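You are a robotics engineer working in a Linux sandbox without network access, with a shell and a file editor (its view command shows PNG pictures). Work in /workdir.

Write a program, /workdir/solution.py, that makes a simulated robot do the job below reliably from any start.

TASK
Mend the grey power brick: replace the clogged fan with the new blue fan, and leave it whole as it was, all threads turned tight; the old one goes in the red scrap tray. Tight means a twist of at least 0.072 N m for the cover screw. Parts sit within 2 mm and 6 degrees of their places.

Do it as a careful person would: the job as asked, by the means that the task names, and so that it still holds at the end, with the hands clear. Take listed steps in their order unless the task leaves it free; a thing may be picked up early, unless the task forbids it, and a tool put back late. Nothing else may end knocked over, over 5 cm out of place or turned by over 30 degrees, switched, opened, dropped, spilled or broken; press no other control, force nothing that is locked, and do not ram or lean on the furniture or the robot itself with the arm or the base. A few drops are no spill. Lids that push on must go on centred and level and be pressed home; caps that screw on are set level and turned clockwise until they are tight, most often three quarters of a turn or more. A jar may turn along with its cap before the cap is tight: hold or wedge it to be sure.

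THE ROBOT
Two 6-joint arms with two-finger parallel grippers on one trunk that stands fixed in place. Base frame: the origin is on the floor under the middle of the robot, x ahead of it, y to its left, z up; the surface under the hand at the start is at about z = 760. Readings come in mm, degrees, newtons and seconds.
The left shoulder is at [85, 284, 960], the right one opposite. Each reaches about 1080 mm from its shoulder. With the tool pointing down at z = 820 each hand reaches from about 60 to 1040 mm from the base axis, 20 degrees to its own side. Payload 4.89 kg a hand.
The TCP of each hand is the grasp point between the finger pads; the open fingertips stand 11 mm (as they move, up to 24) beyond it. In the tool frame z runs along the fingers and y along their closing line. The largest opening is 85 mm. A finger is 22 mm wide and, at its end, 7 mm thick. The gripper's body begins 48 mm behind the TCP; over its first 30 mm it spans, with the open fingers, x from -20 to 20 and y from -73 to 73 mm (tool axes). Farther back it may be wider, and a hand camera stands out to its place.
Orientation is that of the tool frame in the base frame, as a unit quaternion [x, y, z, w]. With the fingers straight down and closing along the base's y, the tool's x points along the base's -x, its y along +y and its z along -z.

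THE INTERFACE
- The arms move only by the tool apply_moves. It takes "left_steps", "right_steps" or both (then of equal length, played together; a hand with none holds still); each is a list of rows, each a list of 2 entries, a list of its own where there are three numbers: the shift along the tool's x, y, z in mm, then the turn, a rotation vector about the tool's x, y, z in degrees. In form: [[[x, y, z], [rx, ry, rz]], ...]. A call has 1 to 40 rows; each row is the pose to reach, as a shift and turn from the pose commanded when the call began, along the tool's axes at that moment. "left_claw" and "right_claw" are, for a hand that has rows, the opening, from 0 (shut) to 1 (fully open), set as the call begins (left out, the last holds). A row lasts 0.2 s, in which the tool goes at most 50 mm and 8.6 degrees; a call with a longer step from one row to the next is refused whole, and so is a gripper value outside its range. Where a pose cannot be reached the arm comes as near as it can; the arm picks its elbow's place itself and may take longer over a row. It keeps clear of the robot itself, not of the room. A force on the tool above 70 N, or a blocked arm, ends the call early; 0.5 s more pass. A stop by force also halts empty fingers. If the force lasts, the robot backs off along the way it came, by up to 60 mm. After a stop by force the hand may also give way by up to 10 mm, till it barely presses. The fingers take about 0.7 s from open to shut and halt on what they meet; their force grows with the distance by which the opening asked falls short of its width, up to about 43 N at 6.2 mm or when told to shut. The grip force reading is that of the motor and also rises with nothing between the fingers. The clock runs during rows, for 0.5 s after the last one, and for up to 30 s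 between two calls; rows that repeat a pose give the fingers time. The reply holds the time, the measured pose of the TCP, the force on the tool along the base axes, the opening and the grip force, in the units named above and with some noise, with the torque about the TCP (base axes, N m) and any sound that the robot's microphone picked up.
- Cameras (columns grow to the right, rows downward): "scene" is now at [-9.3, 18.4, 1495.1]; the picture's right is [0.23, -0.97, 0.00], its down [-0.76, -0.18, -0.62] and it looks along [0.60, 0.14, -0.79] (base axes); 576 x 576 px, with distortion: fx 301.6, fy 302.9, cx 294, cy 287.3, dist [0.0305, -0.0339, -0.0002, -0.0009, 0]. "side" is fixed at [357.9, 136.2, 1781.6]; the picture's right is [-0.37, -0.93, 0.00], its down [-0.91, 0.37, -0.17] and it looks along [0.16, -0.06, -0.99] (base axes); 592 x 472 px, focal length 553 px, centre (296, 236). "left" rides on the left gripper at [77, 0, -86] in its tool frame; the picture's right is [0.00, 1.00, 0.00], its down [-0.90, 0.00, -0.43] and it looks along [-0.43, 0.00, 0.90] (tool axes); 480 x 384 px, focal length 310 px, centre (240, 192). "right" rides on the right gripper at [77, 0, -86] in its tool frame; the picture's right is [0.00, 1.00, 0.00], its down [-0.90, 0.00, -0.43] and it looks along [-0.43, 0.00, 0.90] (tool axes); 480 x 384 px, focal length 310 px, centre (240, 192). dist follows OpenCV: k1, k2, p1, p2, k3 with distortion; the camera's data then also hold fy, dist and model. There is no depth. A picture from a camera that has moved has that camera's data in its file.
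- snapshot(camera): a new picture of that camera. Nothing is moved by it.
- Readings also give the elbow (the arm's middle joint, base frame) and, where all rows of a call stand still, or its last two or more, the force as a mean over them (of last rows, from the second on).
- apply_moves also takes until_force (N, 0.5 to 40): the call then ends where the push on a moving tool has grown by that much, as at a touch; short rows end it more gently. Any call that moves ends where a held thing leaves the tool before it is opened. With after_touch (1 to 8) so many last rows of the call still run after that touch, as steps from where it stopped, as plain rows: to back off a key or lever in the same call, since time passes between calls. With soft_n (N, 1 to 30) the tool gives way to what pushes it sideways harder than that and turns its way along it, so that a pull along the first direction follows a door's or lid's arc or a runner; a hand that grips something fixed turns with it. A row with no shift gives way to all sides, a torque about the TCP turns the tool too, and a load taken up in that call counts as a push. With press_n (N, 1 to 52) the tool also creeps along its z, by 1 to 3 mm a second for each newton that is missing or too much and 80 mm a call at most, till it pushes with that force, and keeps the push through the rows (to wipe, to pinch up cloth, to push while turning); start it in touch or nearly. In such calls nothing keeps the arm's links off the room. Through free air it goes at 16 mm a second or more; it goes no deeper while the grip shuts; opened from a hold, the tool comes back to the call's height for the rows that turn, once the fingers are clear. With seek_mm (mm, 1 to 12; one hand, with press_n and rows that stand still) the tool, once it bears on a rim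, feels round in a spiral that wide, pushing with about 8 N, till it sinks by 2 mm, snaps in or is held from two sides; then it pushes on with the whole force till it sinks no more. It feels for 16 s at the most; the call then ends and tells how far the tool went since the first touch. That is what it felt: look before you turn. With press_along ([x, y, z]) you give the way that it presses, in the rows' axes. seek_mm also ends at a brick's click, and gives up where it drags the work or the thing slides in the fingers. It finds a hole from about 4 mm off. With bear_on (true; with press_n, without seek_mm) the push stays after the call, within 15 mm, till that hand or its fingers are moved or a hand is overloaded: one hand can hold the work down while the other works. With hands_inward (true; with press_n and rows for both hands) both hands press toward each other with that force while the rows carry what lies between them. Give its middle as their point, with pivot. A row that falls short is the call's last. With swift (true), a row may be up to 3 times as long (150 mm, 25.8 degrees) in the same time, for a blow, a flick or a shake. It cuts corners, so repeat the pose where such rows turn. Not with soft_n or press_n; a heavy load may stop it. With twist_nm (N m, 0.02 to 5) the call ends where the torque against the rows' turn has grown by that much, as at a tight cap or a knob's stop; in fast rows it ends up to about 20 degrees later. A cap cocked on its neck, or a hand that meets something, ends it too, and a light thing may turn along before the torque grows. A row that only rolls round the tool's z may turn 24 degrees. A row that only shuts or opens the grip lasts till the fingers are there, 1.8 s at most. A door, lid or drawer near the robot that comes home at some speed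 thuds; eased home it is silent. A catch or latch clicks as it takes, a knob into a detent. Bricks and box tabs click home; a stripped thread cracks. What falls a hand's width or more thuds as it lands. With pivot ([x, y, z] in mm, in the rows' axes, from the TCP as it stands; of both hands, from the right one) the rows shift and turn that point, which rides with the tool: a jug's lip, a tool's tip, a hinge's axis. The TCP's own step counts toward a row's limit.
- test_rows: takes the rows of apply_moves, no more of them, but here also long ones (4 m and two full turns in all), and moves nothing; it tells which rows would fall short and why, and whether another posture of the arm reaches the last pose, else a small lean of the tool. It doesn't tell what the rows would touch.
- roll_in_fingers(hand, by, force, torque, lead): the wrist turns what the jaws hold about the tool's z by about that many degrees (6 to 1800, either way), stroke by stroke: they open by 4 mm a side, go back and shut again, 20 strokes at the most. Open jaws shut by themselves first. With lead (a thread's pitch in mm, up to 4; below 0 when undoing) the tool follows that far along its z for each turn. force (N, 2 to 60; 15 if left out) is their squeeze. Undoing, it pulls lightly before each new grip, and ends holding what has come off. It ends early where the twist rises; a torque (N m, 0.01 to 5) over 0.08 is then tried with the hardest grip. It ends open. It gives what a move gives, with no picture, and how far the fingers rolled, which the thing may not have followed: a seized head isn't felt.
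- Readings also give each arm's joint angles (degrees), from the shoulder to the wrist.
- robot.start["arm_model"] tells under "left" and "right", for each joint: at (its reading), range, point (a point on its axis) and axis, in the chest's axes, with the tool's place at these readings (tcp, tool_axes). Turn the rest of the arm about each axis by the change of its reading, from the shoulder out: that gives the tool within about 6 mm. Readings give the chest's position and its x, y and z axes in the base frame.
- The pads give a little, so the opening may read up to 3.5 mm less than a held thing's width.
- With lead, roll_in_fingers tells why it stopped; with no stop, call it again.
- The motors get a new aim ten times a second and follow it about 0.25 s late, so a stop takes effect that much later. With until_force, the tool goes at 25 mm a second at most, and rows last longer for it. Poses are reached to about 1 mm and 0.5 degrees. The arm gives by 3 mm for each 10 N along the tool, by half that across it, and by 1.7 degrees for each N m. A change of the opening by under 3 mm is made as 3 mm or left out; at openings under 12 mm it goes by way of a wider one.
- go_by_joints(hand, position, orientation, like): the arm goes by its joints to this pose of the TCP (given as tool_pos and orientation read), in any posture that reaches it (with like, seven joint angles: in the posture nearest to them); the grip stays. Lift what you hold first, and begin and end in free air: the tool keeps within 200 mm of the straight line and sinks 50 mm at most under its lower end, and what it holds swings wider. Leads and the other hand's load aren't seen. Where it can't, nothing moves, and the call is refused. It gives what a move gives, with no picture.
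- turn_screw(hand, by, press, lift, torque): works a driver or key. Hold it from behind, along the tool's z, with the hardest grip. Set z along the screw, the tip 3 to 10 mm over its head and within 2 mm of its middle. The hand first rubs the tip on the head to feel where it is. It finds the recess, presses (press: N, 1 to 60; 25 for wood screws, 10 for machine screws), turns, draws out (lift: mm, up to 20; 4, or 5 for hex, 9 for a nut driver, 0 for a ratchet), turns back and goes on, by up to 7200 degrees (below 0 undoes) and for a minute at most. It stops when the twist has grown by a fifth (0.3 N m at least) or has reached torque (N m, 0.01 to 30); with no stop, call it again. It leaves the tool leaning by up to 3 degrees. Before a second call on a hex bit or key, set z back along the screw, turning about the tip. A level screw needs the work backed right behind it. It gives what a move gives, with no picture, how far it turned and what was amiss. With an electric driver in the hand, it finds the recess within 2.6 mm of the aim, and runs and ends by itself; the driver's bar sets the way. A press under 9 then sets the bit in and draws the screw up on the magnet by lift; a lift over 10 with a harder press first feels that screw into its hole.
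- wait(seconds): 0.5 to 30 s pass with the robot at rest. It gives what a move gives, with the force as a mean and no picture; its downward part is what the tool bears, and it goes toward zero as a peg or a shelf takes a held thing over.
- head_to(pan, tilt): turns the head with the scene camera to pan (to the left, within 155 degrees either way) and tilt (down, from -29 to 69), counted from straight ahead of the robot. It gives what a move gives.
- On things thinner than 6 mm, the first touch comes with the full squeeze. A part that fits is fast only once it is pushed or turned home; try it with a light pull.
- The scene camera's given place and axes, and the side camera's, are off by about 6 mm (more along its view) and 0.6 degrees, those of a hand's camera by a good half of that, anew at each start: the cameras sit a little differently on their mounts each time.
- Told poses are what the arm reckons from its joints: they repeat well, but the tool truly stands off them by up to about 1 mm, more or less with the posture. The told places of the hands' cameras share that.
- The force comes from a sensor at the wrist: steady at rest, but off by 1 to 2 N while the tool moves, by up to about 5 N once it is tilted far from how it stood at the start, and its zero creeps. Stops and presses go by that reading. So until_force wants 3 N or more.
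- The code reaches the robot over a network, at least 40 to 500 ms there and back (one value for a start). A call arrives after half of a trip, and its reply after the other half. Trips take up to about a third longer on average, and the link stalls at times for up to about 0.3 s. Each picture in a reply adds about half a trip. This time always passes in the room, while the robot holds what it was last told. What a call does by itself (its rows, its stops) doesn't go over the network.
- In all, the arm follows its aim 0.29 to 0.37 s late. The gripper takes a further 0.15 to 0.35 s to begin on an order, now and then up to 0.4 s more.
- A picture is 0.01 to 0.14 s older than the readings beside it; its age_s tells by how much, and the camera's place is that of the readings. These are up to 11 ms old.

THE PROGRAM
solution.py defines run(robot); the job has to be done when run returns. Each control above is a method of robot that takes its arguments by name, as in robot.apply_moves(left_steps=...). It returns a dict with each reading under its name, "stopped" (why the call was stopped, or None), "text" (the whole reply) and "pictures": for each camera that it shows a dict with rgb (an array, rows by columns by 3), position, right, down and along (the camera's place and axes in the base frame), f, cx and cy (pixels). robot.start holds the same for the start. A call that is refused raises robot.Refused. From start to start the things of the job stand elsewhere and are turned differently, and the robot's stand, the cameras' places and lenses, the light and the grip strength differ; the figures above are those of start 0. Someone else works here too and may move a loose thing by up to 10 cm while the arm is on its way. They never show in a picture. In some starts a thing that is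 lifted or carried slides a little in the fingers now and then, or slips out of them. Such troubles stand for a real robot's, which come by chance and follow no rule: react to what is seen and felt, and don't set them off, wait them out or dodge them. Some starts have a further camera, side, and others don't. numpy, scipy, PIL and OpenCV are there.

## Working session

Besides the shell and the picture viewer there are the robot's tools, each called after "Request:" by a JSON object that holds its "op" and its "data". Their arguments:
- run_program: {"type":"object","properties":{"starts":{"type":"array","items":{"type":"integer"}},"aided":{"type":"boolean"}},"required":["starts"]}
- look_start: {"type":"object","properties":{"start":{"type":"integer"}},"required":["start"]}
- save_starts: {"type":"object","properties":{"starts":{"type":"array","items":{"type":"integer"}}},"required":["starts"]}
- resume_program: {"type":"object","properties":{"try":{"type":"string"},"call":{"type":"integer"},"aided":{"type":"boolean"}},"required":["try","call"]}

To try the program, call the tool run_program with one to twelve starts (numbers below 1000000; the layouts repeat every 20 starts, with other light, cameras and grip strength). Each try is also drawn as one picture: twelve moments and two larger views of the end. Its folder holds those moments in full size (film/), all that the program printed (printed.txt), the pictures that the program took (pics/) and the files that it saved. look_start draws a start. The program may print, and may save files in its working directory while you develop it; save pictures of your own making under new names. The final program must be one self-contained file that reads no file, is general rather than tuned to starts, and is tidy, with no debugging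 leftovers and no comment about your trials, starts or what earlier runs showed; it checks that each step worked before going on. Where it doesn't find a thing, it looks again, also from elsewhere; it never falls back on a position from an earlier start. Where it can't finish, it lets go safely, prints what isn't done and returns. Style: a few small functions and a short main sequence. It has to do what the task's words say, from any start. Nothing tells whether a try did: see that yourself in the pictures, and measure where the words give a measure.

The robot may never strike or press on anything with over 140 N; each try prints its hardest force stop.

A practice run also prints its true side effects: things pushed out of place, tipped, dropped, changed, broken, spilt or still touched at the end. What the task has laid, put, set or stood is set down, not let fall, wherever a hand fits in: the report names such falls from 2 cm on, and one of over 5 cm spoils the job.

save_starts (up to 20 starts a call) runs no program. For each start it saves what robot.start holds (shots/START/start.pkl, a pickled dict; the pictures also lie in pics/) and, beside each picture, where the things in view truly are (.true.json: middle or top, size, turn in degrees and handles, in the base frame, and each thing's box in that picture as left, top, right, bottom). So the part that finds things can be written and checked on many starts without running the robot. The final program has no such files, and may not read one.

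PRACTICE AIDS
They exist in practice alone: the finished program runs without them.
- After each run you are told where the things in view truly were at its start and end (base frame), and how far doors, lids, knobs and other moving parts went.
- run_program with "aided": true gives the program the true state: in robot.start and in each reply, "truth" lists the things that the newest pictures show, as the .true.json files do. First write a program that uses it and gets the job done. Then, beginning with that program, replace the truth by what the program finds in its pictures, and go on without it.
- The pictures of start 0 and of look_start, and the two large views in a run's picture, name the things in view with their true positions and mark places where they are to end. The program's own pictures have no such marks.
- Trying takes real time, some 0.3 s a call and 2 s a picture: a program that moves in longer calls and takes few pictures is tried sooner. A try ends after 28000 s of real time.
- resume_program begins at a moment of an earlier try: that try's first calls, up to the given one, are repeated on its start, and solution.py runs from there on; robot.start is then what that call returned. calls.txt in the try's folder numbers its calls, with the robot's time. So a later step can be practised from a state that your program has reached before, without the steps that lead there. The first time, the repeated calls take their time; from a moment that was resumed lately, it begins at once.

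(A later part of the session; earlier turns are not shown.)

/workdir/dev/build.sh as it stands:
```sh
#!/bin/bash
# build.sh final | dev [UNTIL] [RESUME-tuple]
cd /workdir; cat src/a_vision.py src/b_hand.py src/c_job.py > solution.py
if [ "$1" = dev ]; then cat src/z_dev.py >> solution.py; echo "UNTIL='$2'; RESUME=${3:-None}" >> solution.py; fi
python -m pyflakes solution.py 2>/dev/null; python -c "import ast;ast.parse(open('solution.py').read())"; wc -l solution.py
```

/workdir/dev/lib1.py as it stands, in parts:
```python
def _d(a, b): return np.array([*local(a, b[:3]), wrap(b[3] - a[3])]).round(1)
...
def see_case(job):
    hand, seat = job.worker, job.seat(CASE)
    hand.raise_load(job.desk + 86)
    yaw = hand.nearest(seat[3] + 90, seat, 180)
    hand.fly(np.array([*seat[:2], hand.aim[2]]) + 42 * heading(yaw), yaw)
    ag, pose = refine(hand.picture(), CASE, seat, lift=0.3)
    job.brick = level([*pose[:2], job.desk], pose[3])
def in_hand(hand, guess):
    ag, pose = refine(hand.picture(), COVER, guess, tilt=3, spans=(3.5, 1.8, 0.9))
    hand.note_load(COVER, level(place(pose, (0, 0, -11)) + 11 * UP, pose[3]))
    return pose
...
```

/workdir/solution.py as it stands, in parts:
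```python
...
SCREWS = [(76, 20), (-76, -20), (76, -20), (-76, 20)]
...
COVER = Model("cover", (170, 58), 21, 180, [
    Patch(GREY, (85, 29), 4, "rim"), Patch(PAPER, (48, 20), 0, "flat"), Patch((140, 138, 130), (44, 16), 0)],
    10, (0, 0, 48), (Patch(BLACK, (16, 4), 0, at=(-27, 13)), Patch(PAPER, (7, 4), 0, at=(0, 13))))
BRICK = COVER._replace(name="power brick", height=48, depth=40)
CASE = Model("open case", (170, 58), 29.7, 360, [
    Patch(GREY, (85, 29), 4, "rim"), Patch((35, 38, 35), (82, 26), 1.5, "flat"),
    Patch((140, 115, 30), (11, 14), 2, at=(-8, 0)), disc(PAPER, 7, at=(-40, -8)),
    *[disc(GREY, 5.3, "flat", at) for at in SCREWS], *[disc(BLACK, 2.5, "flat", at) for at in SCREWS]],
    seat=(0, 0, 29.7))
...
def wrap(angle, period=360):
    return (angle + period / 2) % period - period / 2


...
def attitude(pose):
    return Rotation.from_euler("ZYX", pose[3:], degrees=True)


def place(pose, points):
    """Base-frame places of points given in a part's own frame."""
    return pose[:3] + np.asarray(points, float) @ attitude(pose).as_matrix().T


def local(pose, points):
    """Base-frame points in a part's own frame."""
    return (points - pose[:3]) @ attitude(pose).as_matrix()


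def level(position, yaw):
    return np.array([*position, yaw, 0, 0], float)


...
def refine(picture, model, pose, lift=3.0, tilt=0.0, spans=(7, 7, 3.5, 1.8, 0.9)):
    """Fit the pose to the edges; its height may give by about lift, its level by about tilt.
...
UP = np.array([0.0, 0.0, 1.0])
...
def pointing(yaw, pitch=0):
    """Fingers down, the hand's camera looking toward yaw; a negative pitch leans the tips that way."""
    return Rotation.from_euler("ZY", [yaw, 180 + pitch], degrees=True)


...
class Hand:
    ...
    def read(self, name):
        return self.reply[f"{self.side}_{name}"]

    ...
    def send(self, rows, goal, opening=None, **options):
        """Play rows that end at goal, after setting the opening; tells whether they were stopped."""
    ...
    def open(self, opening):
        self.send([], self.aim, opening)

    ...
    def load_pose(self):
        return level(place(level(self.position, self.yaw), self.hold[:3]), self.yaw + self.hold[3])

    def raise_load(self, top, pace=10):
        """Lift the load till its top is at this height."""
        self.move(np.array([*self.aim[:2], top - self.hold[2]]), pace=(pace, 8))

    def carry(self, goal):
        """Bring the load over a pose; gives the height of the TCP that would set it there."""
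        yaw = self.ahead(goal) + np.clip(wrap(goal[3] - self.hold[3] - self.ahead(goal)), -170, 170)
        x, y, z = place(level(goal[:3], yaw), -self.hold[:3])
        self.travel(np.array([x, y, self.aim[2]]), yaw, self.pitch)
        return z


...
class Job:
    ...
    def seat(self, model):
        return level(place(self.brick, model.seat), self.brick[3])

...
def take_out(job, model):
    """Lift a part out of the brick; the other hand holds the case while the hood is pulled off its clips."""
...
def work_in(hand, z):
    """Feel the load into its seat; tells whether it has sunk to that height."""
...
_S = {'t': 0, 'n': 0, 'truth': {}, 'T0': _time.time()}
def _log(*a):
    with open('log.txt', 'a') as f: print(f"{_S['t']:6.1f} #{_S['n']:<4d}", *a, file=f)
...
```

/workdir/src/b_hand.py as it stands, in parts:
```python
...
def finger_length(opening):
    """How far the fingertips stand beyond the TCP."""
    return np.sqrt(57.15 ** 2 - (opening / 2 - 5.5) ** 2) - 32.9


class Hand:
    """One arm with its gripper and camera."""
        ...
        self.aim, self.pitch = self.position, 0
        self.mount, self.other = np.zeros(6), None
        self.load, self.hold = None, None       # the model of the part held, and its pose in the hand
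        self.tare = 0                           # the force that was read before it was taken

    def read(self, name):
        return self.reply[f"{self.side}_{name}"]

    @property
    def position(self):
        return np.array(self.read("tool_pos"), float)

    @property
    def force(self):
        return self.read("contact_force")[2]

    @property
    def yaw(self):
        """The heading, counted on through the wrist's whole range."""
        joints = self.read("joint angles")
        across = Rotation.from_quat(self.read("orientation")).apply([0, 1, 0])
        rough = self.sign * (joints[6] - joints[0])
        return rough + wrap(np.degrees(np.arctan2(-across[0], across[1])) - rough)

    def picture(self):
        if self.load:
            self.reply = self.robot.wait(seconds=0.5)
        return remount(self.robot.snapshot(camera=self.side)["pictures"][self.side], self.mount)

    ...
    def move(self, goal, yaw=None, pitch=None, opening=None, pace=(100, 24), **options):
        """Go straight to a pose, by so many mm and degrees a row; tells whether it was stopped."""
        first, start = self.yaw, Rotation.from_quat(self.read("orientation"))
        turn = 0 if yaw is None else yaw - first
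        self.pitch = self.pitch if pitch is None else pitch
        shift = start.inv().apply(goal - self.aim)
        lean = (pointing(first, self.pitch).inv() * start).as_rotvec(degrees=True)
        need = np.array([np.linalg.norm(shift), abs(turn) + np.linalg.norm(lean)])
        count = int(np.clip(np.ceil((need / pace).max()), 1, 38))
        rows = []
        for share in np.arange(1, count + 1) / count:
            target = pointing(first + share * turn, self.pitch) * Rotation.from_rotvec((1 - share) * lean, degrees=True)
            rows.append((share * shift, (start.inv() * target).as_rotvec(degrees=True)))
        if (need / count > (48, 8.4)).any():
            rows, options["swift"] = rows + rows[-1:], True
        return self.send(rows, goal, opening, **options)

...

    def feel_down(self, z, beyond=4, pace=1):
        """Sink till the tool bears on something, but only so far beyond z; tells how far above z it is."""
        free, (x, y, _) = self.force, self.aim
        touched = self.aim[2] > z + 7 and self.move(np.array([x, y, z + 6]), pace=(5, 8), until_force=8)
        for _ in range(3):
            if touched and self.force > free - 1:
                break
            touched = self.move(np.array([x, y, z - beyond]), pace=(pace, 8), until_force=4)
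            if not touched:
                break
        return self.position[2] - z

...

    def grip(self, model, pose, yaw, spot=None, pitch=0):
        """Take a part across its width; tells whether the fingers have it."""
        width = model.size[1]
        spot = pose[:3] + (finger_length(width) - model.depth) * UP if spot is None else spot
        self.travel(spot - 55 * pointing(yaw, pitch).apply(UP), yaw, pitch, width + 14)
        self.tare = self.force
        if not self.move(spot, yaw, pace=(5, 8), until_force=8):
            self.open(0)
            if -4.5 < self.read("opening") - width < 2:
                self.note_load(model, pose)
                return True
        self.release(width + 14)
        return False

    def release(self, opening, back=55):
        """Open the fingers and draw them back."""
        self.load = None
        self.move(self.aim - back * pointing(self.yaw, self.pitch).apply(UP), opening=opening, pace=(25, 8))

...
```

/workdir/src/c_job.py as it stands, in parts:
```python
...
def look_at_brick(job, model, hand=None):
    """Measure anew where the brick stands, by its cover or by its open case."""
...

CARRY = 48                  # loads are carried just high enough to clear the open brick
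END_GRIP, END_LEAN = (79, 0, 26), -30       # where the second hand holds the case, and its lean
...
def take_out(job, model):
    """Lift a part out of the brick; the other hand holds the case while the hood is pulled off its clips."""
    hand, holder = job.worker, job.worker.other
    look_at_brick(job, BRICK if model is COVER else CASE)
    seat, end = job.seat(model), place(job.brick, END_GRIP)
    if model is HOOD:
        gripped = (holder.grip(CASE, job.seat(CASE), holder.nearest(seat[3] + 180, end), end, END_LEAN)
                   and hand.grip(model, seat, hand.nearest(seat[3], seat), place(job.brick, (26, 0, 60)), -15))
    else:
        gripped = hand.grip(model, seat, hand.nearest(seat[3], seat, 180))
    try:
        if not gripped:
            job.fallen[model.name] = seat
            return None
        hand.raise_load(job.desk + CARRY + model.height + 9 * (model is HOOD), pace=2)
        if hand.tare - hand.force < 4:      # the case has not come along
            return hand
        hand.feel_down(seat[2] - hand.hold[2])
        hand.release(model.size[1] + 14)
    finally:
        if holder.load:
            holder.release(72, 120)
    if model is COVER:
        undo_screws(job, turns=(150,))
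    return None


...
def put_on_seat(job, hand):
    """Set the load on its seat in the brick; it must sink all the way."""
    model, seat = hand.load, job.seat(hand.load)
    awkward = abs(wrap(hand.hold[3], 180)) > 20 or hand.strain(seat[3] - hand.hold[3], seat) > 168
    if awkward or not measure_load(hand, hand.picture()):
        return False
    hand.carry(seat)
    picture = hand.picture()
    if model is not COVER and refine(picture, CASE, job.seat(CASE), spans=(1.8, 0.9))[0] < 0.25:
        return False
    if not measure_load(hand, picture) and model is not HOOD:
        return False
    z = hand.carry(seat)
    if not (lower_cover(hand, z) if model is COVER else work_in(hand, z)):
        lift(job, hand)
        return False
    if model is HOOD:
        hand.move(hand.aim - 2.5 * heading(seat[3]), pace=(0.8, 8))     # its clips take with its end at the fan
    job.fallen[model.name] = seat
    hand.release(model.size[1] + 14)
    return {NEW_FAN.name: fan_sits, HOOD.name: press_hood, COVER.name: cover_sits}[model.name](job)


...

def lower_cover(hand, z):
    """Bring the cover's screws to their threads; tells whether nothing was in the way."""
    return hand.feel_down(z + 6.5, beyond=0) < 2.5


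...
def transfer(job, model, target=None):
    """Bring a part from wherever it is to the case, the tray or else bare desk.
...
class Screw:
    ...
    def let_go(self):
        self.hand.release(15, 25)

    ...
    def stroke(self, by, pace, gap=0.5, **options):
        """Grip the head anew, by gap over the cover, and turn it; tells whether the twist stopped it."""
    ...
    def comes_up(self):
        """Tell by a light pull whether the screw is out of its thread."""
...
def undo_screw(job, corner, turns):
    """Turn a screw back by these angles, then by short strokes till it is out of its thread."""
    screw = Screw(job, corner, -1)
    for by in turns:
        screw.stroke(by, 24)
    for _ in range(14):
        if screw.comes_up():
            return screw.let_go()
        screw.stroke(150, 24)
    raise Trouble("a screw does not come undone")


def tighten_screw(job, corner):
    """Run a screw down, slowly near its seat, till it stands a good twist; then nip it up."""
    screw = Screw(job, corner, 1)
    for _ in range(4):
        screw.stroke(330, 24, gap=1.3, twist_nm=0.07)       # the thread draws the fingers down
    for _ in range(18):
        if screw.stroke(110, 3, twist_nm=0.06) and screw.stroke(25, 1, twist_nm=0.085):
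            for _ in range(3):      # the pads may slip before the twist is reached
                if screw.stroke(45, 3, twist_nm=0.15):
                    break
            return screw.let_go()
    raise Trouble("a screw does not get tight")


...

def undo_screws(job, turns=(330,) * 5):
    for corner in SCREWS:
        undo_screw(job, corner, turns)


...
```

```bash
cd /workdir; grep RESULT runs/055_start14/log.txt | cut -c1-200
```

```text
 307.1 #19   RESULT d 4 push tilts [0.5 0.4] [-0.   4.2 13.1  0.2]
 309.8 #21   RESULT   landed [-1.3  4.5  8.9  0.1] F 21.2 b 0 0 z17 y0 t0 c -1 4 z49 y0 t7 (-77 24 43 t10) (75 -17 60 t7) (75 23 58 t7)
 311.8 #23   RESULT   released F 0.6 b 0 0 z17 y0 t0 c -1 1 z39 y-2 t3 (-76 -16 43 t0) (-77 25 43 t2) (75 -21 42 t0) (76 19 42 t0)
 313.7 #26   RESULT   pushed 9.5 F -0.3 b 0 0 z17 y0 t0 c -1 1 z39 y-2 t3 (-76 -16 43 t0) (-77 25 43 t2) (75 -21 42 t0) (76 19 42 t0)
 314.8 #28   RESULT   pushed 10.5 F -0.3 b 0 0 z17 y0 t0 c -1 1 z39 y-2 t3 (-76 -16 43 t0) (-77 25 43 t2) (75 -21 42 t0) (76 19 42 t0)
 315.8 #30   RESULT   pushed 11.5 F -0.1 b 0 0 z17 y0 t0 c -1 1 z39 y-2 t3 (-76 -16 43 t0) (-77 25 43 t2) (75 -21 42 t0) (76 19 42 t0)
 316.9 #32   RESULT   pushed 12.5 F 0.4 b 0 0 z17 y0 t0 c -1 1 z39 y-2 t3 (-76 -16 43 t0) (-77 25 43 t2) (75 -21 42 t0) (76 19 42 t0)
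 317.9 #34   RESULT   pushed 13.5 F 0.1 b 0 0 z17 y0 t0 c -1 1 z39 y-2 t3 (-76 -16 43 t0) (-77 25 43 t2) (75 -21 42 t0) (76 19 42 t0)
 334.0 #42   RESULT   lifted 1.1
 346.2 #52   RESULT d 4 squeeze tilts [0.2 3.7] [-0.7  4.4 14.3 -0.2]
 349.3 #54   RESULT   landed [-1.3  5.4  7.1 -0.2] F 22.1 b -1 0 z17 y0 t0 c -1 4 z48 y0 t7 (-78 -15 43 t12) (-78 26 43 t10) (74 -16 60 t7) (75 23 58 t7)
 351.4 #56   RESULT   released F 0.3 b -1 0 z17 y0 t0 c -1 0 z37 y0 t0 (-77 -20 42 t0) (-77 21 42 t0) (75 -21 42 t0) (76 20 42 t0)
 353.8 #59   RESULT   squeezed F 0.5 b -1 0 z17 y0 t0 c -1 -1 z37 y0 t0 (-77 -20 42 t0) (75 -21 42 t0) (76 20 42 t0)
 355.2 #61   RESULT   opened F 0.1 b -1 0 z17 y0 t0 c -1 -1 z37 y0 t0 (-77 -20 42 t0) (75 -21 42 t0) (76 20 42 t0)
 370.2 #68   RESULT   lifted 5.9
 375.1 #71   RESULT case came
 428.7 #111  RESULT FREED [0.4, 0.5, 0.4, -0.3]
 441.5 #117  RESULT   lifted 0.9
 454.7 #128  RESULT d -4 squeeze tilts [0.2 0.1] [ 0.6 -3.4  7.1 -0.1]
 456.2 #130  RESULT   landed [ 0.3 -3.1  3.8 -0.1] F -0.3 b -1 -1 z17 y0 t0 c 1 -3 z41 y0 t0 (-76 -23 43 t0) (-75 17 43 t0) (76 -25 43 t0) (77 15 43 t0)
 457.9 #132  RESULT   released F 0.3 b -1 -1 z17 y0 t0 c -1 -1 z39 y0 t1 (-77 -21 42 t0) (-76 19 42 t0) (74 -25 43 t4) (75 19 42 t0)
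 460.4 #135  RESULT   squeezed F -1.5 b -1 -1 z17 y0 t0 c 0 0 z39 y1 t1 (72 -26 43 t1) (75 19 42 t0)
 461.9 #137  RESULT   opened F 0.0 b -1 -1 z17 y0 t0 c 0 0 z39 y1 t1 (72 -24 43 t0) (75 19 42 t0)
 477.1 #144  RESULT   lifted 0.9
```

```bash
cd /workdir; cat > dev/exp8.py <<'E'
exec(open('/workdir/dev/lib1.py').read(), globals())
def err(hand, goal):
    p = hand.load_pose(); R = Rotation.from_quat(hand.read('orientation'))
    return R.inv().apply(goal[:3] - p[:3]), wrap(goal[3] - p[3])
def step(hand, goal, how):
    shift, turn = err(hand, goal)
    R = Rotation.from_quat(hand.read('orientation'))
    rot = (R.inv() * pointing(hand.yaw + turn)).as_rotvec(degrees=True)
    end = np.array([shift, rot])
    if how == 'A': rows = [end]
    if how == 'B': rows = [end + a * np.array([(1, 1, -1), (0.5, 0.5, 0.6)]) for a in (1.5, 1.5, -1.0, -1.0, 0.7, 0.7, -0.4, -0.4, 0)]
    if how == 'C': rows = [end + np.array([(1.5 * a, 1.5 * a, -z), (0, 0, a)]) for a, z in ((1, 6), (1, 9), (1, 9), (0.5, 8), (0, 7), (0, 6), (0, 5), (0, 4), (0, 3), (0, 2), (0, 1), (0, 0))]
    if how == 'D': rows = [end + np.array([(1.5 * a, 1.5 * a, -z), (0, 0, a)]) for a, z in ((1, 6), (1, 6), (0, 4), (0, 2), (0, 0))]
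    hand.send(rows, hand.position + R.apply(shift))
def show(hand, goal):
    R = Rotation.from_quat(hand.read('orientation')); t = (pointing(hand.yaw).inv() * R).as_rotvec(degrees=True)
    e = np.array([*local(goal, hand.load_pose()[:3]), wrap(hand.load_pose()[3] - goal[3])])
    return '[%.1f %.1f %.1f y%.2f t%.1f %.1f]' % (*e, *t[:2])
def cycles(job):
    hand = job.worker; rng = np.random.default_rng(1)
    take_out(job, COVER); seat = job.seat(COVER)
    for how in 'ABCD' * 3:
        goal = seat + [*rng.uniform(-1, 1, 2), 11, rng.uniform(-0.5, 0.5), 0, 0]
        hand.raise_load(seat[2] + 22); hand.carry(level(goal[:3] + [*rng.uniform(-8, 8, 2), 0], goal[3] + rng.uniform(-8, 8))); hand.carry(goal); hand.raise_load(goal[2])
        out = [show(hand, goal)]
        for i in range(4):
            step(hand, goal, how); out.append(show(hand, goal))
        hand.send([[(0, 0, z), (0, 0, 0)] for z in (1, 2, 3, 4)], hand.aim - 4 * UP)
        _log('RESULT', how, *out, '->', show(hand, goal))
STEPS = [survey, make_room, get_bearings, undo_screws, cycles]
def clear_hands(job): pass
E
dev/build.sh dev "" "('051_*','cycles')"; echo "EXP='/workdir/dev/exp8.py'" >> solution.py
```

```text
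1220 solution.py
```

Request:
{"op": "resume_program", "data": {"try": "051_start14", "call": 132, "aided": false}}

```text
start 14: the program ran to its end; ended at 457 s after 115 calls; force stops 0; side effects: gb cover is still touched; picture: runs/056_start14/film.png
truly, at the start (base frame, mm): grey power brick middle [706.0, 53.0, 777.0], turned -138.0 degrees; new blue fan middle [579.0, -47.0, 765.0], turned 113.0 degrees; brick cover middle [706.0, 53.0, 797.0], turned -138.0 degrees; cover screw middle [750.0, 118.0, 799.0], turned -138.0 degrees; cover screw middle [776.0, 88.0, 799.0], turned -138.0 degrees; cover screw middle [636.0, 18.0, 799.0], turned -138.0 degrees; cover screw middle [662.0, -12.0, 799.0], turned -138.0 degrees; scrap top [438.0, -80.0, 764.0], turned 125.0 degrees; cleaning cloth middle [623.0, -343.0, 761.0], its own corners [[611.0, -229.0, 761.0], [513.0, -352.0, 761.0], [633.0, -453.0, 761.0], [732.0, -330.0, 761.0]], 100% lying open; cross screwdriver middle [623.0, 115.0, 775.0], turned -149.0 degrees; laptop power button middle [796.0, -161.0, 769.0], slid to -0.0 (shut 0.0, open 2.0); red scrap tray middle [438.0, -80.0, 771.0], turned 125.0 degrees; pen middle [718.0, -435.0, 765.0], turned -127.0 degrees; laptop lid middle [948.0, -237.0, 881.0], turned to 108.1 degrees (shut 0.0, open 125.0); stapler arm middle [819.0, -454.0, 801.0], turned to -0.0 degrees (shut 0.0, open 9.0); stapler middle [820.0, -453.0, 776.0], turned -123.0 degrees
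truly, at the end (base frame, mm): grey power brick middle [706.0, 51.0, 777.0], turned -137.0 degrees; new blue fan middle [579.0, -47.0, 765.0], turned 113.0 degrees; brick cover middle [705.0, 52.0, 805.0], turned -138.0 degrees; cover screw middle [748.0, 118.0, 808.0], turned 55.0 degrees; cover screw middle [775.0, 88.0, 807.0], turned 48.0 degrees; cover screw middle [636.0, 15.0, 806.0], turned 72.0 degrees; cover screw middle [662.0, -14.0, 806.0], turned 74.0 degrees; scrap top [438.0, -80.0, 764.0], turned 125.0 degrees; cross screwdriver middle [623.0, 115.0, 775.0], turned -149.0 degrees; laptop power button middle [796.0, -161.0, 769.0], slid to -0.0 (shut 0.0, open 2.0); parts dish middle [972.0, 103.0, 770.0], turned -135.0 degrees; laptop middle [956.0, -92.0, 768.0], turned 177.0 degrees; red scrap tray middle [438.0, -80.0, 771.0], turned 125.0 degrees; laptop lid middle [948.0, -237.0, 881.0], turned to 108.1 degrees (shut 0.0, open 125.0); cleaning cloth middle [623.0, -343.0, 761.0], its own corners [[611.0, -229.0, 761.0], [513.0, -352.0, 761.0], [633.0, -453.0, 761.0], [732.0, -330.0, 761.0]], 100% lying open
truly, parts that move: laptop power button slides from 0 (shut) to 2 (open) mm: -0 at the start, -0 to -0 on the way, -0 at the end; laptop lid turns from 0 (shut) to 125 (open) degrees: 108.1 at the start, 108.1 to 108.1 on the way, 108.1 at the end; stapler arm turns from 0 (shut) to 9 (open) degrees: -0 at the start, -0 to -0 on the way, -0 at the end
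resume (0.30000000000001137, '/workdir/runs/051_start14/log.txt')
done 456.8 real 267
```

```bash
cd /workdir; grep RESULT runs/056_start14/log.txt | cut -c20-260
```

```text
 A [0.4 -0.1 -0.1 y-0.11 t-0.3 0.0] [-0.1 0.1 0.4 y0.36 t0.4 0.0] [-0.2 0.0 -0.1 y-0.11 t0.0 -0.4] [-0.1 0.1 -0.5 y-0.11 t-0.0 0.4] [-0.1 -0.0 0.4 y-0.11 t0.0 -0.4] -> [-0.3 0.3 -3.6 y-0.11 t0.0 -0.4]
 B [0.5 -0.0 -0.2 y0.20 t0.1 -0.2] [-0.3 0.2 0.3 y0.10 t0.3 -0.1] [-0.4 0.2 -0.5 y-0.26 t-0.1 0.1] [0.2 -0.8 0.0 y0.21 t-0.0 0.1] [0.2 0.8 0.4 y-0.05 t0.0 0.0] -> [0.2 0.6 -3.5 y-0.05 t0.0 0.0]
 C [0.7 -0.0 -0.1 y-0.02 t0.3 -0.2] [-0.8 -0.1 0.7 y0.09 t-0.0 0.1] [0.1 -0.3 -0.5 y-0.42 t-0.0 0.1] [-0.2 -0.3 0.0 y0.09 t-0.0 0.1] [0.4 0.8 0.1 y-0.02 t-0.0 0.1] -> [0.3 0.8 -4.0 y-0.02 t-0.0 0.1]
 D [0.1 -0.5 -0.4 y0.26 t0.1 -0.3] [-0.5 0.2 0.2 y-0.36 t-0.1 -0.0] [0.6 1.0 0.5 y0.15 t-0.1 -0.0] [-0.2 -0.4 -0.3 y0.15 t0.0 0.0] [-0.0 -0.6 0.3 y-0.25 t0.0 0.0] -> [0.0 -0.6 -3.8 y-0.25 t0.0 0.0]
 A [0.3 0.0 0.4 y-0.04 t0.0 0.0] [-0.5 0.8 -0.7 y-0.04 t0.0 0.0] [-0.6 -0.8 -0.1 y-0.04 t0.0 0.0] [0.3 0.1 0.9 y-0.04 t0.0 0.0] [0.3 0.0 -0.4 y-0.04 t0.0 0.0] -> [0.3 0.1 -4.1 y-0.04 t0.0 0.0]
 B [0.3 -0.2 -0.1 y-0.23 t0.0 0.0] [0.1 0.1 0.0 y0.39 t0.0 -0.1] [-0.6 0.2 -0.3 y-0.12 t0.0 -0.1] [0.3 0.1 -0.5 y-0.08 t-0.3 0.2] [0.1 -0.1 0.5 y-0.12 t0.1 -0.1] -> [0.0 0.0 -3.3 y-0.12 t0.1 -0.1]
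 C [0.2 -0.5 -0.1 y0.19 t-0.0 0.1] [-0.2 0.3 0.4 y-0.32 t0.1 -0.1] [0.5 -0.1 0.0 y0.30 t0.1 0.0] [0.2 0.2 0.3 y-0.07 t-0.5 0.0] [-0.6 -0.8 -0.9 y0.19 t0.4 0.0] -> [-0.9 -0.8 -4.3 y0.19 t0.4 0.0]
 D [0.1 0.4 0.0 y0.43 t0.3 -0.0] [-0.4 -0.3 0.1 y-0.19 t-0.4 -0.0] [0.4 0.1 -0.1 y-0.08 t0.2 0.2] [-0.5 -0.2 0.3 y-0.09 t-0.2 -0.1] [0.5 0.3 0.0 y0.06 t0.3 0.2] -> [0.4 0.3 -4.1 y0.06 t0.3 0.2]
 A [-0.2 0.4 0.3 y-0.04 t-0.2 -0.1] [0.6 -0.4 -0.1 y-0.04 t-0.2 -0.1] [-0.4 0.3 -0.5 y-0.04 t0.5 -0.0] [0.2 -0.4 0.3 y0.07 t-0.2 -0.1] [-0.2 0.2 -0.1 y-0.04 t0.2 0.2] -> [-0.4 0.3 -4.1 y-0.04 t0.2 0.2]
 B [0.5 -0.2 0.0 y-0.10 t-0.3 -0.1] [-1.0 0.4 -0.1 y0.15 t-0.0 0.1] [1.0 -0.4 0.2 y0.05 t0.0 0.0] [-0.3 0.0 -0.1 y0.05 t0.2 0.1] [-0.6 0.1 -0.2 y-0.10 t-0.0 -0.3] -> [-0.5 0.0 -3.6 y-0.10 t-0.0 -0.3]
 C [-0.2 -0.4 0.2 y0.11 t-0.0 -0.3] [0.2 0.7 0.1 y-0.51 t-0.3 0.0] [-0.0 -0.4 0.1 y0.51 t0.4 0.0] [-0.5 0.4 -0.1 y0.00 t-0.3 0.0] [0.3 -0.3 -0.1 y0.00 t0.4 0.0] -> [0.3 -0.2 -4.2 y0.00 t0.4 0.0]
 D [0.0 -0.2 0.0 y-0.16 t0.0 0.3] [0.1 0.0 -0.1 y-0.31 t0.4 -0.1] [-0.2 0.4 0.0 y0.20 t-0.2 -0.1] [0.3 -0.3 -0.3 y0.20 t0.2 0.1] [-0.1 -0.1 0.0 y-0.31 t-0.1 -0.3] -> [0.0 0.1 -3.7 y-0.31 t-0.1 -0.3]
```

```bash
cd /workdir; python - <<'E'
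import re
p='src/b_hand.py'; s=open(p).read()
s=s.replace('''    @property
    def force(self):''','''    @property
    def axes(self):
        return Rotation.from_quat(self.read("orientation"))

    @property
    def force(self):''')
s=s.replace('''        across = Rotation.from_quat(self.read("orientation")).apply([0, 1, 0])''','''        across = self.axes.apply([0, 1, 0])''')
s=s.replace('''first, start = self.yaw, Rotation.from_quat(self.read("orientation"))''','''first, start = self.yaw, self.axes''')
s=s.replace('''    def feel_down(self, z, beyond=4, pace=1):''','''    def feel_down(self, z, beyond=4):''').replace("pace=(pace, 8), until_force=4)","pace=(1, 8), until_force=4)")
s=s.replace('''    def grip(self, model, pose, yaw, spot=None, pitch=0):''','''    def nudge(self, shifts, turn=(0, 0, 0)):
        """Play small shifts, and one turn, given along the base's axes."""
        rows = [self.axes.inv().apply([shift, turn]) for shift in shifts]
        self.send(rows, self.position + shifts[-1])

    def line_up(self, seen, goal, points):
        """Nudge the load, now seen at a pose, till these points of it lie where the goal has them."""
        offset, tilt = self.axes.inv().apply(seen[:3] - self.position), self.axes.inv() * attitude(seen)
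        for limit in np.linspace(0.2, 0.6, 20):
            now = self.axes * tilt
            off = place(goal, points) - self.position - self.axes.apply(offset) - now.apply(points)
            if np.linalg.norm(off * [1, 1, 0.3], axis=1).max() < limit:
                break
            self.nudge([0.7 * off.mean(0)], 0.7 * (attitude(goal) * now.inv()).as_rotvec(degrees=True))

    def grip(self, model, pose, yaw, spot=None, pitch=0):''')
open(p,'w').write(s)
p='src/c_job.py'; s=open(p).read()
s=s.replace('''def lower_cover(hand, z):
    """Bring the cover's screws to their threads; tells whether nothing was in the way."""
    return hand.feel_down(z + 6.5, beyond=0) < 2.5
''','''def lower_cover(hand, seat, z):
    """Lower the cover so that its hanging screws meet their threads squarely; tells whether it could."""
    if hand.feel_down(z + 7, beyond=0) > 2.5:
        return False
    agreement, pose = refine(hand.picture(), COVER, hand.load_pose(), tilt=3, spans=(3.5, 1.8, 0.9))
    if agreement < 0.45:
        return False
    hand.line_up(pose, level(seat[:3] + 7 * UP, seat[3]), [(*corner, -15) for corner in SCREWS])
    hand.nudge([-depth * UP for depth in DEPTHS])
    return True
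''')
s=s.replace("lower_cover(hand, z) if","lower_cover(hand, seat, z) if")
s=s.replace("turns=(150,)","turns=[5]").replace("turns=(330,) * 5","turns=(330,) * 5")
s=s.replace('''    for _ in range(14):
        if screw.comes_up():
            return screw.let_go()
        screw.stroke(150, 24)''','''    for _ in range(18):
        if screw.comes_up():
            return screw.let_go()
        screw.stroke(80, 6, twist_nm=0.06)''')
s=s.replace("CARRY = 48 ","DEPTHS = range(1, 7)\nCARRY = 48 ")
open(p,'w').write(s)
E
cat > dev/exp9.py <<'E'
exec(open('/workdir/dev/lib1.py').read(), globals())
def tstate(job):
    T = [t for t in _S['truth'] if t['name'] in ('grey power brick', 'brick cover', 'cover screw')]; B = job.brick
    sc = sorted([(*np.round(local(B, np.array(t['centre']))).astype(int).tolist(), t['tilt']) for t in T if t['name'] == 'cover screw'], key=lambda s: (s[0] > 0, s[1] > 0))
    cv = [t for t in T if t['name'] == 'brick cover']
    good = len(sc) == 4 and all(s[2] == 42 and s[3] == 0 for s in sc) and cv and cv[0]['centre'][2] == 797
    return good, sc, ('c z%d t%d ' % (cv[0]['centre'][2] - 760, cv[0]['tilt']) if cv else '') + ' '.join('(%d %d %d t%d)' % s for s in sc)
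def fast_free(job):
    hand = job.worker
    for corner in (SCREWS[0], SCREWS[2], SCREWS[1], SCREWS[3]):
        spot = place(job.seat(BRICK), (*corner, finger_length(15) + 1.2))
        hand.move(spot + 12 * UP, opening=15 if hand.read('opening') > 20 else None); hand.move(spot, pace=(6, 8))
        hand.send([np.zeros((2, 3))] * 3 + [[(0, 0, -z), (0, 0, 0)] for z in (1.5, 3, 3, 0)], hand.aim, 0)
        hand.send([np.zeros((2, 3)), [(0, 0, -12), (0, 0, 0)]], hand.aim + 12 * UP, 15)
    hand.move(hand.aim + 30 * UP)
_lu = Hand.line_up
def _lu2(self, seen, goal, points):
    n = _S['n']; _lu(self, seen, goal, points); _S['lu'] = (_S['n'] - n, seen[4:].round(1))
Hand.line_up = _lu2
def cycles(job):
    global DEPTHS
    hand = job.worker; rng = np.random.default_rng(int(job.brick[0])); names = list(VARS); k0 = rng.integers(len(names))
    for k in range(N):
        name = names[(k + k0) % len(names)]; DEPTHS = VARS[name]
        try:
            for _ in range(3):
                if take_out(job, COVER): break
            see_case(job); seat = job.seat(COVER); before = job.brick.copy()
            hand.carry(seat); in_hand(hand, hand.load_pose()); z = hand.carry(seat); hand.heard = ''
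            ok = lower_cover(hand, seat, z); f = hand.force - hand.tare
            hand.release(72); look_at_brick(job, BRICK); good, sc, text = tstate(job)
            _log('RESULT', name, 'GOOD' if good else 'BAD', ok, _S.get('lu'), 'F %.1f' % f, 'moved', _d(before, job.brick)[[0, 1, 3]], hand.heard, '' if good else text)
            if len(sc) < 4 or any(np.hypot(abs(s[0]) - 76, abs(s[1]) - 20) > 3 and s[3] < 5 for s in sc): _log('RESULT LOST'); break
            if good: fast_free(job)
            else: undo_screws(job, turns=[5])
        except Slipped as e:
            _log('RESULT slipped'); job.fallen[COVER.name] = e.args[0]; transfer(job, COVER, CASE); undo_screws(job, turns=[5])
STEPS = [survey, make_room, get_bearings, undo_screws, cycles]
E
dev/build.sh dev "" "('051_*','cycles')"; echo "EXP='/workdir/dev/exp9.py'; N=2; VARS={'s1':range(1,7),'s3':(3,6)}" >> solution.py
```

```text
1247 solution.py
```

Request:
{"op": "resume_program", "data": {"try": "051_start14", "call": 132, "aided": true}}

```text
start 14: the program ran to its end; ended at 477 s after 137 calls; force stops 0; side effects: none; picture: runs/057_start14/film.png
truly, at the start (base frame, mm): grey power brick middle [706.0, 53.0, 777.0], turned -138.0 degrees; new blue fan middle [579.0, -47.0, 765.0], turned 113.0 degrees; brick cover middle [706.0, 53.0, 797.0], turned -138.0 degrees; cover screw middle [750.0, 118.0, 799.0], turned -138.0 degrees; cover screw middle [776.0, 88.0, 799.0], turned -138.0 degrees; cover screw middle [636.0, 18.0, 799.0], turned -138.0 degrees; cover screw middle [662.0, -12.0, 799.0], turned -138.0 degrees; scrap top [438.0, -80.0, 764.0], turned 125.0 degrees; cleaning cloth middle [623.0, -343.0, 761.0], its own corners [[611.0, -229.0,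 761.0], [513.0, -352.0, 761.0], [633.0, -453.0, 761.0], [732.0, -330.0, 761.0]], 100% lying open; cross screwdriver middle [623.0, 115.0, 775.0], turned -149.0 degrees; laptop power button middle [796.0, -161.0, 769.0], slid to -0.0 (shut 0.0, open 2.0); red scrap tray middle [438.0, -80.0, 771.0], turned 125.0 degrees; pen middle [718.0, -435.0, 765.0], turned -127.0 degrees; laptop lid middle [948.0, -237.0, 881.0], turned to 108.1 degrees (shut 0.0, open 125.0); stapler arm middle [819.0, -454.0, 801.0], turned to -0.0 degrees (shut 0.0, open 9.0); stapler middle [820.0, -453.0, 776.0], turned -123.0 degrees
truly, at the end (base frame, mm): grey power brick middle [704.0, 50.0, 777.0], turned -136.0 degrees; new blue fan middle [579.0, -47.0, 765.0], turned 113.0 degrees; brick cover middle [704.0, 50.0, 797.0], turned -136.0 degrees; cover screw middle [745.0, 117.0, 802.0], turned -169.0 degrees; cover screw middle [772.0, 87.0, 802.0], turned 46.0 degrees; cover screw middle [635.0, 12.0, 802.0], turned 122.0 degrees; cover screw middle [662.0, -17.0, 802.0], turned -179.0 degrees; scrap top [438.0, -80.0, 764.0], turned 125.0 degrees; cross screwdriver middle [623.0, 115.0, 775.0], turned -149.0 degrees; parts dish middle [972.0, 103.0, 770.0], turned -135.0 degrees; laptop power button middle [796.0, -161.0, 769.0], slid to -0.0 (shut 0.0, open 2.0); laptop middle [956.0, -92.0, 768.0], turned 177.0 degrees; laptop lid middle [948.0, -237.0, 881.0], turned to 108.1 degrees (shut 0.0, open 125.0)
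truly, parts that move: laptop power button slides from 0 (shut) to 2 (open) mm: -0 at the start, -0 to -0 on the way, -0 at the end; laptop lid turns from 0 (shut) to 125 (open) degrees: 108.1 at the start, 108.1 to 108.1 on the way, 108.1 at the end; stapler arm turns from 0 (shut) to 9 (open) degrees: -0 at the start, -0 to -0 on the way, -0 at the end
resume (0.30000000000001137, '/workdir/runs/051_start14/log.txt')
done 473.6 real 302
```

```bash
cd /workdir; grep -E 'RESULT|take_out' runs/057_start14/log.txt | cut -c1-260
```

```text
 291.6 #7    take_out (cover)  -> left
 325.3 #37   RESULT s1 GOOD True (14, array([-0.2,  0.4])) F -0.2 moved [ 0.7  0.2 -0.7]  
 366.8 #60   take_out (cover)  -> left
 400.4 #91   RESULT s3 BAD True (15, array([-0. , -0.2])) F -2.1 moved [0.5 0.2 0.8]  c z41 t3 (-77 -20 42 t0) (-77 20 42 t0) (75 -22 43 t6) (76 20 45 t3)
```

```bash
cd /workdir; python - <<'E'
p='dev/exp9.py'; s=open(p).read()
s=s.replace("name = names[(k + k0) % len(names)]; DEPTHS = VARS[name]","name = names[(k + k0) % len(names)]; DEPTHS = VARS[name] or [0]")
s=s.replace("ok = lower_cover(hand, seat, z); f =","ok = lower_cover(hand, seat, z); ok = ok and (VARS[name] is not None or work_in(hand, z)); f =")
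s=s.replace("look_at_brick(job, BRICK); good,","look_at_brick(job, BRICK); _log('STATE', sorted(_os.listdir('pics'))[-1], job.seat(BRICK).tolist(), hand.mount.tolist(), [(t['centre'], t['tilt']) for t in _S['truth'] if t['name'] == 'cover screw']); good,")
open(p,'w').write(s)
p='src/b_hand.py'; s=open(p).read()
s=s.replace("np.linspace(0.2, 0.6, 20)","np.linspace(0.3, 0.7, 16)")
open(p,'w').write(s)
E
dev/build.sh dev; echo "EXP='/workdir/dev/exp9.py'; N=9; VARS={'s05':np.arange(0.5,6.1,0.5),'s1':range(1,7),'s2':(2,4,6),'w':None}" >> solution.py
```

```text
1247 solution.py
```

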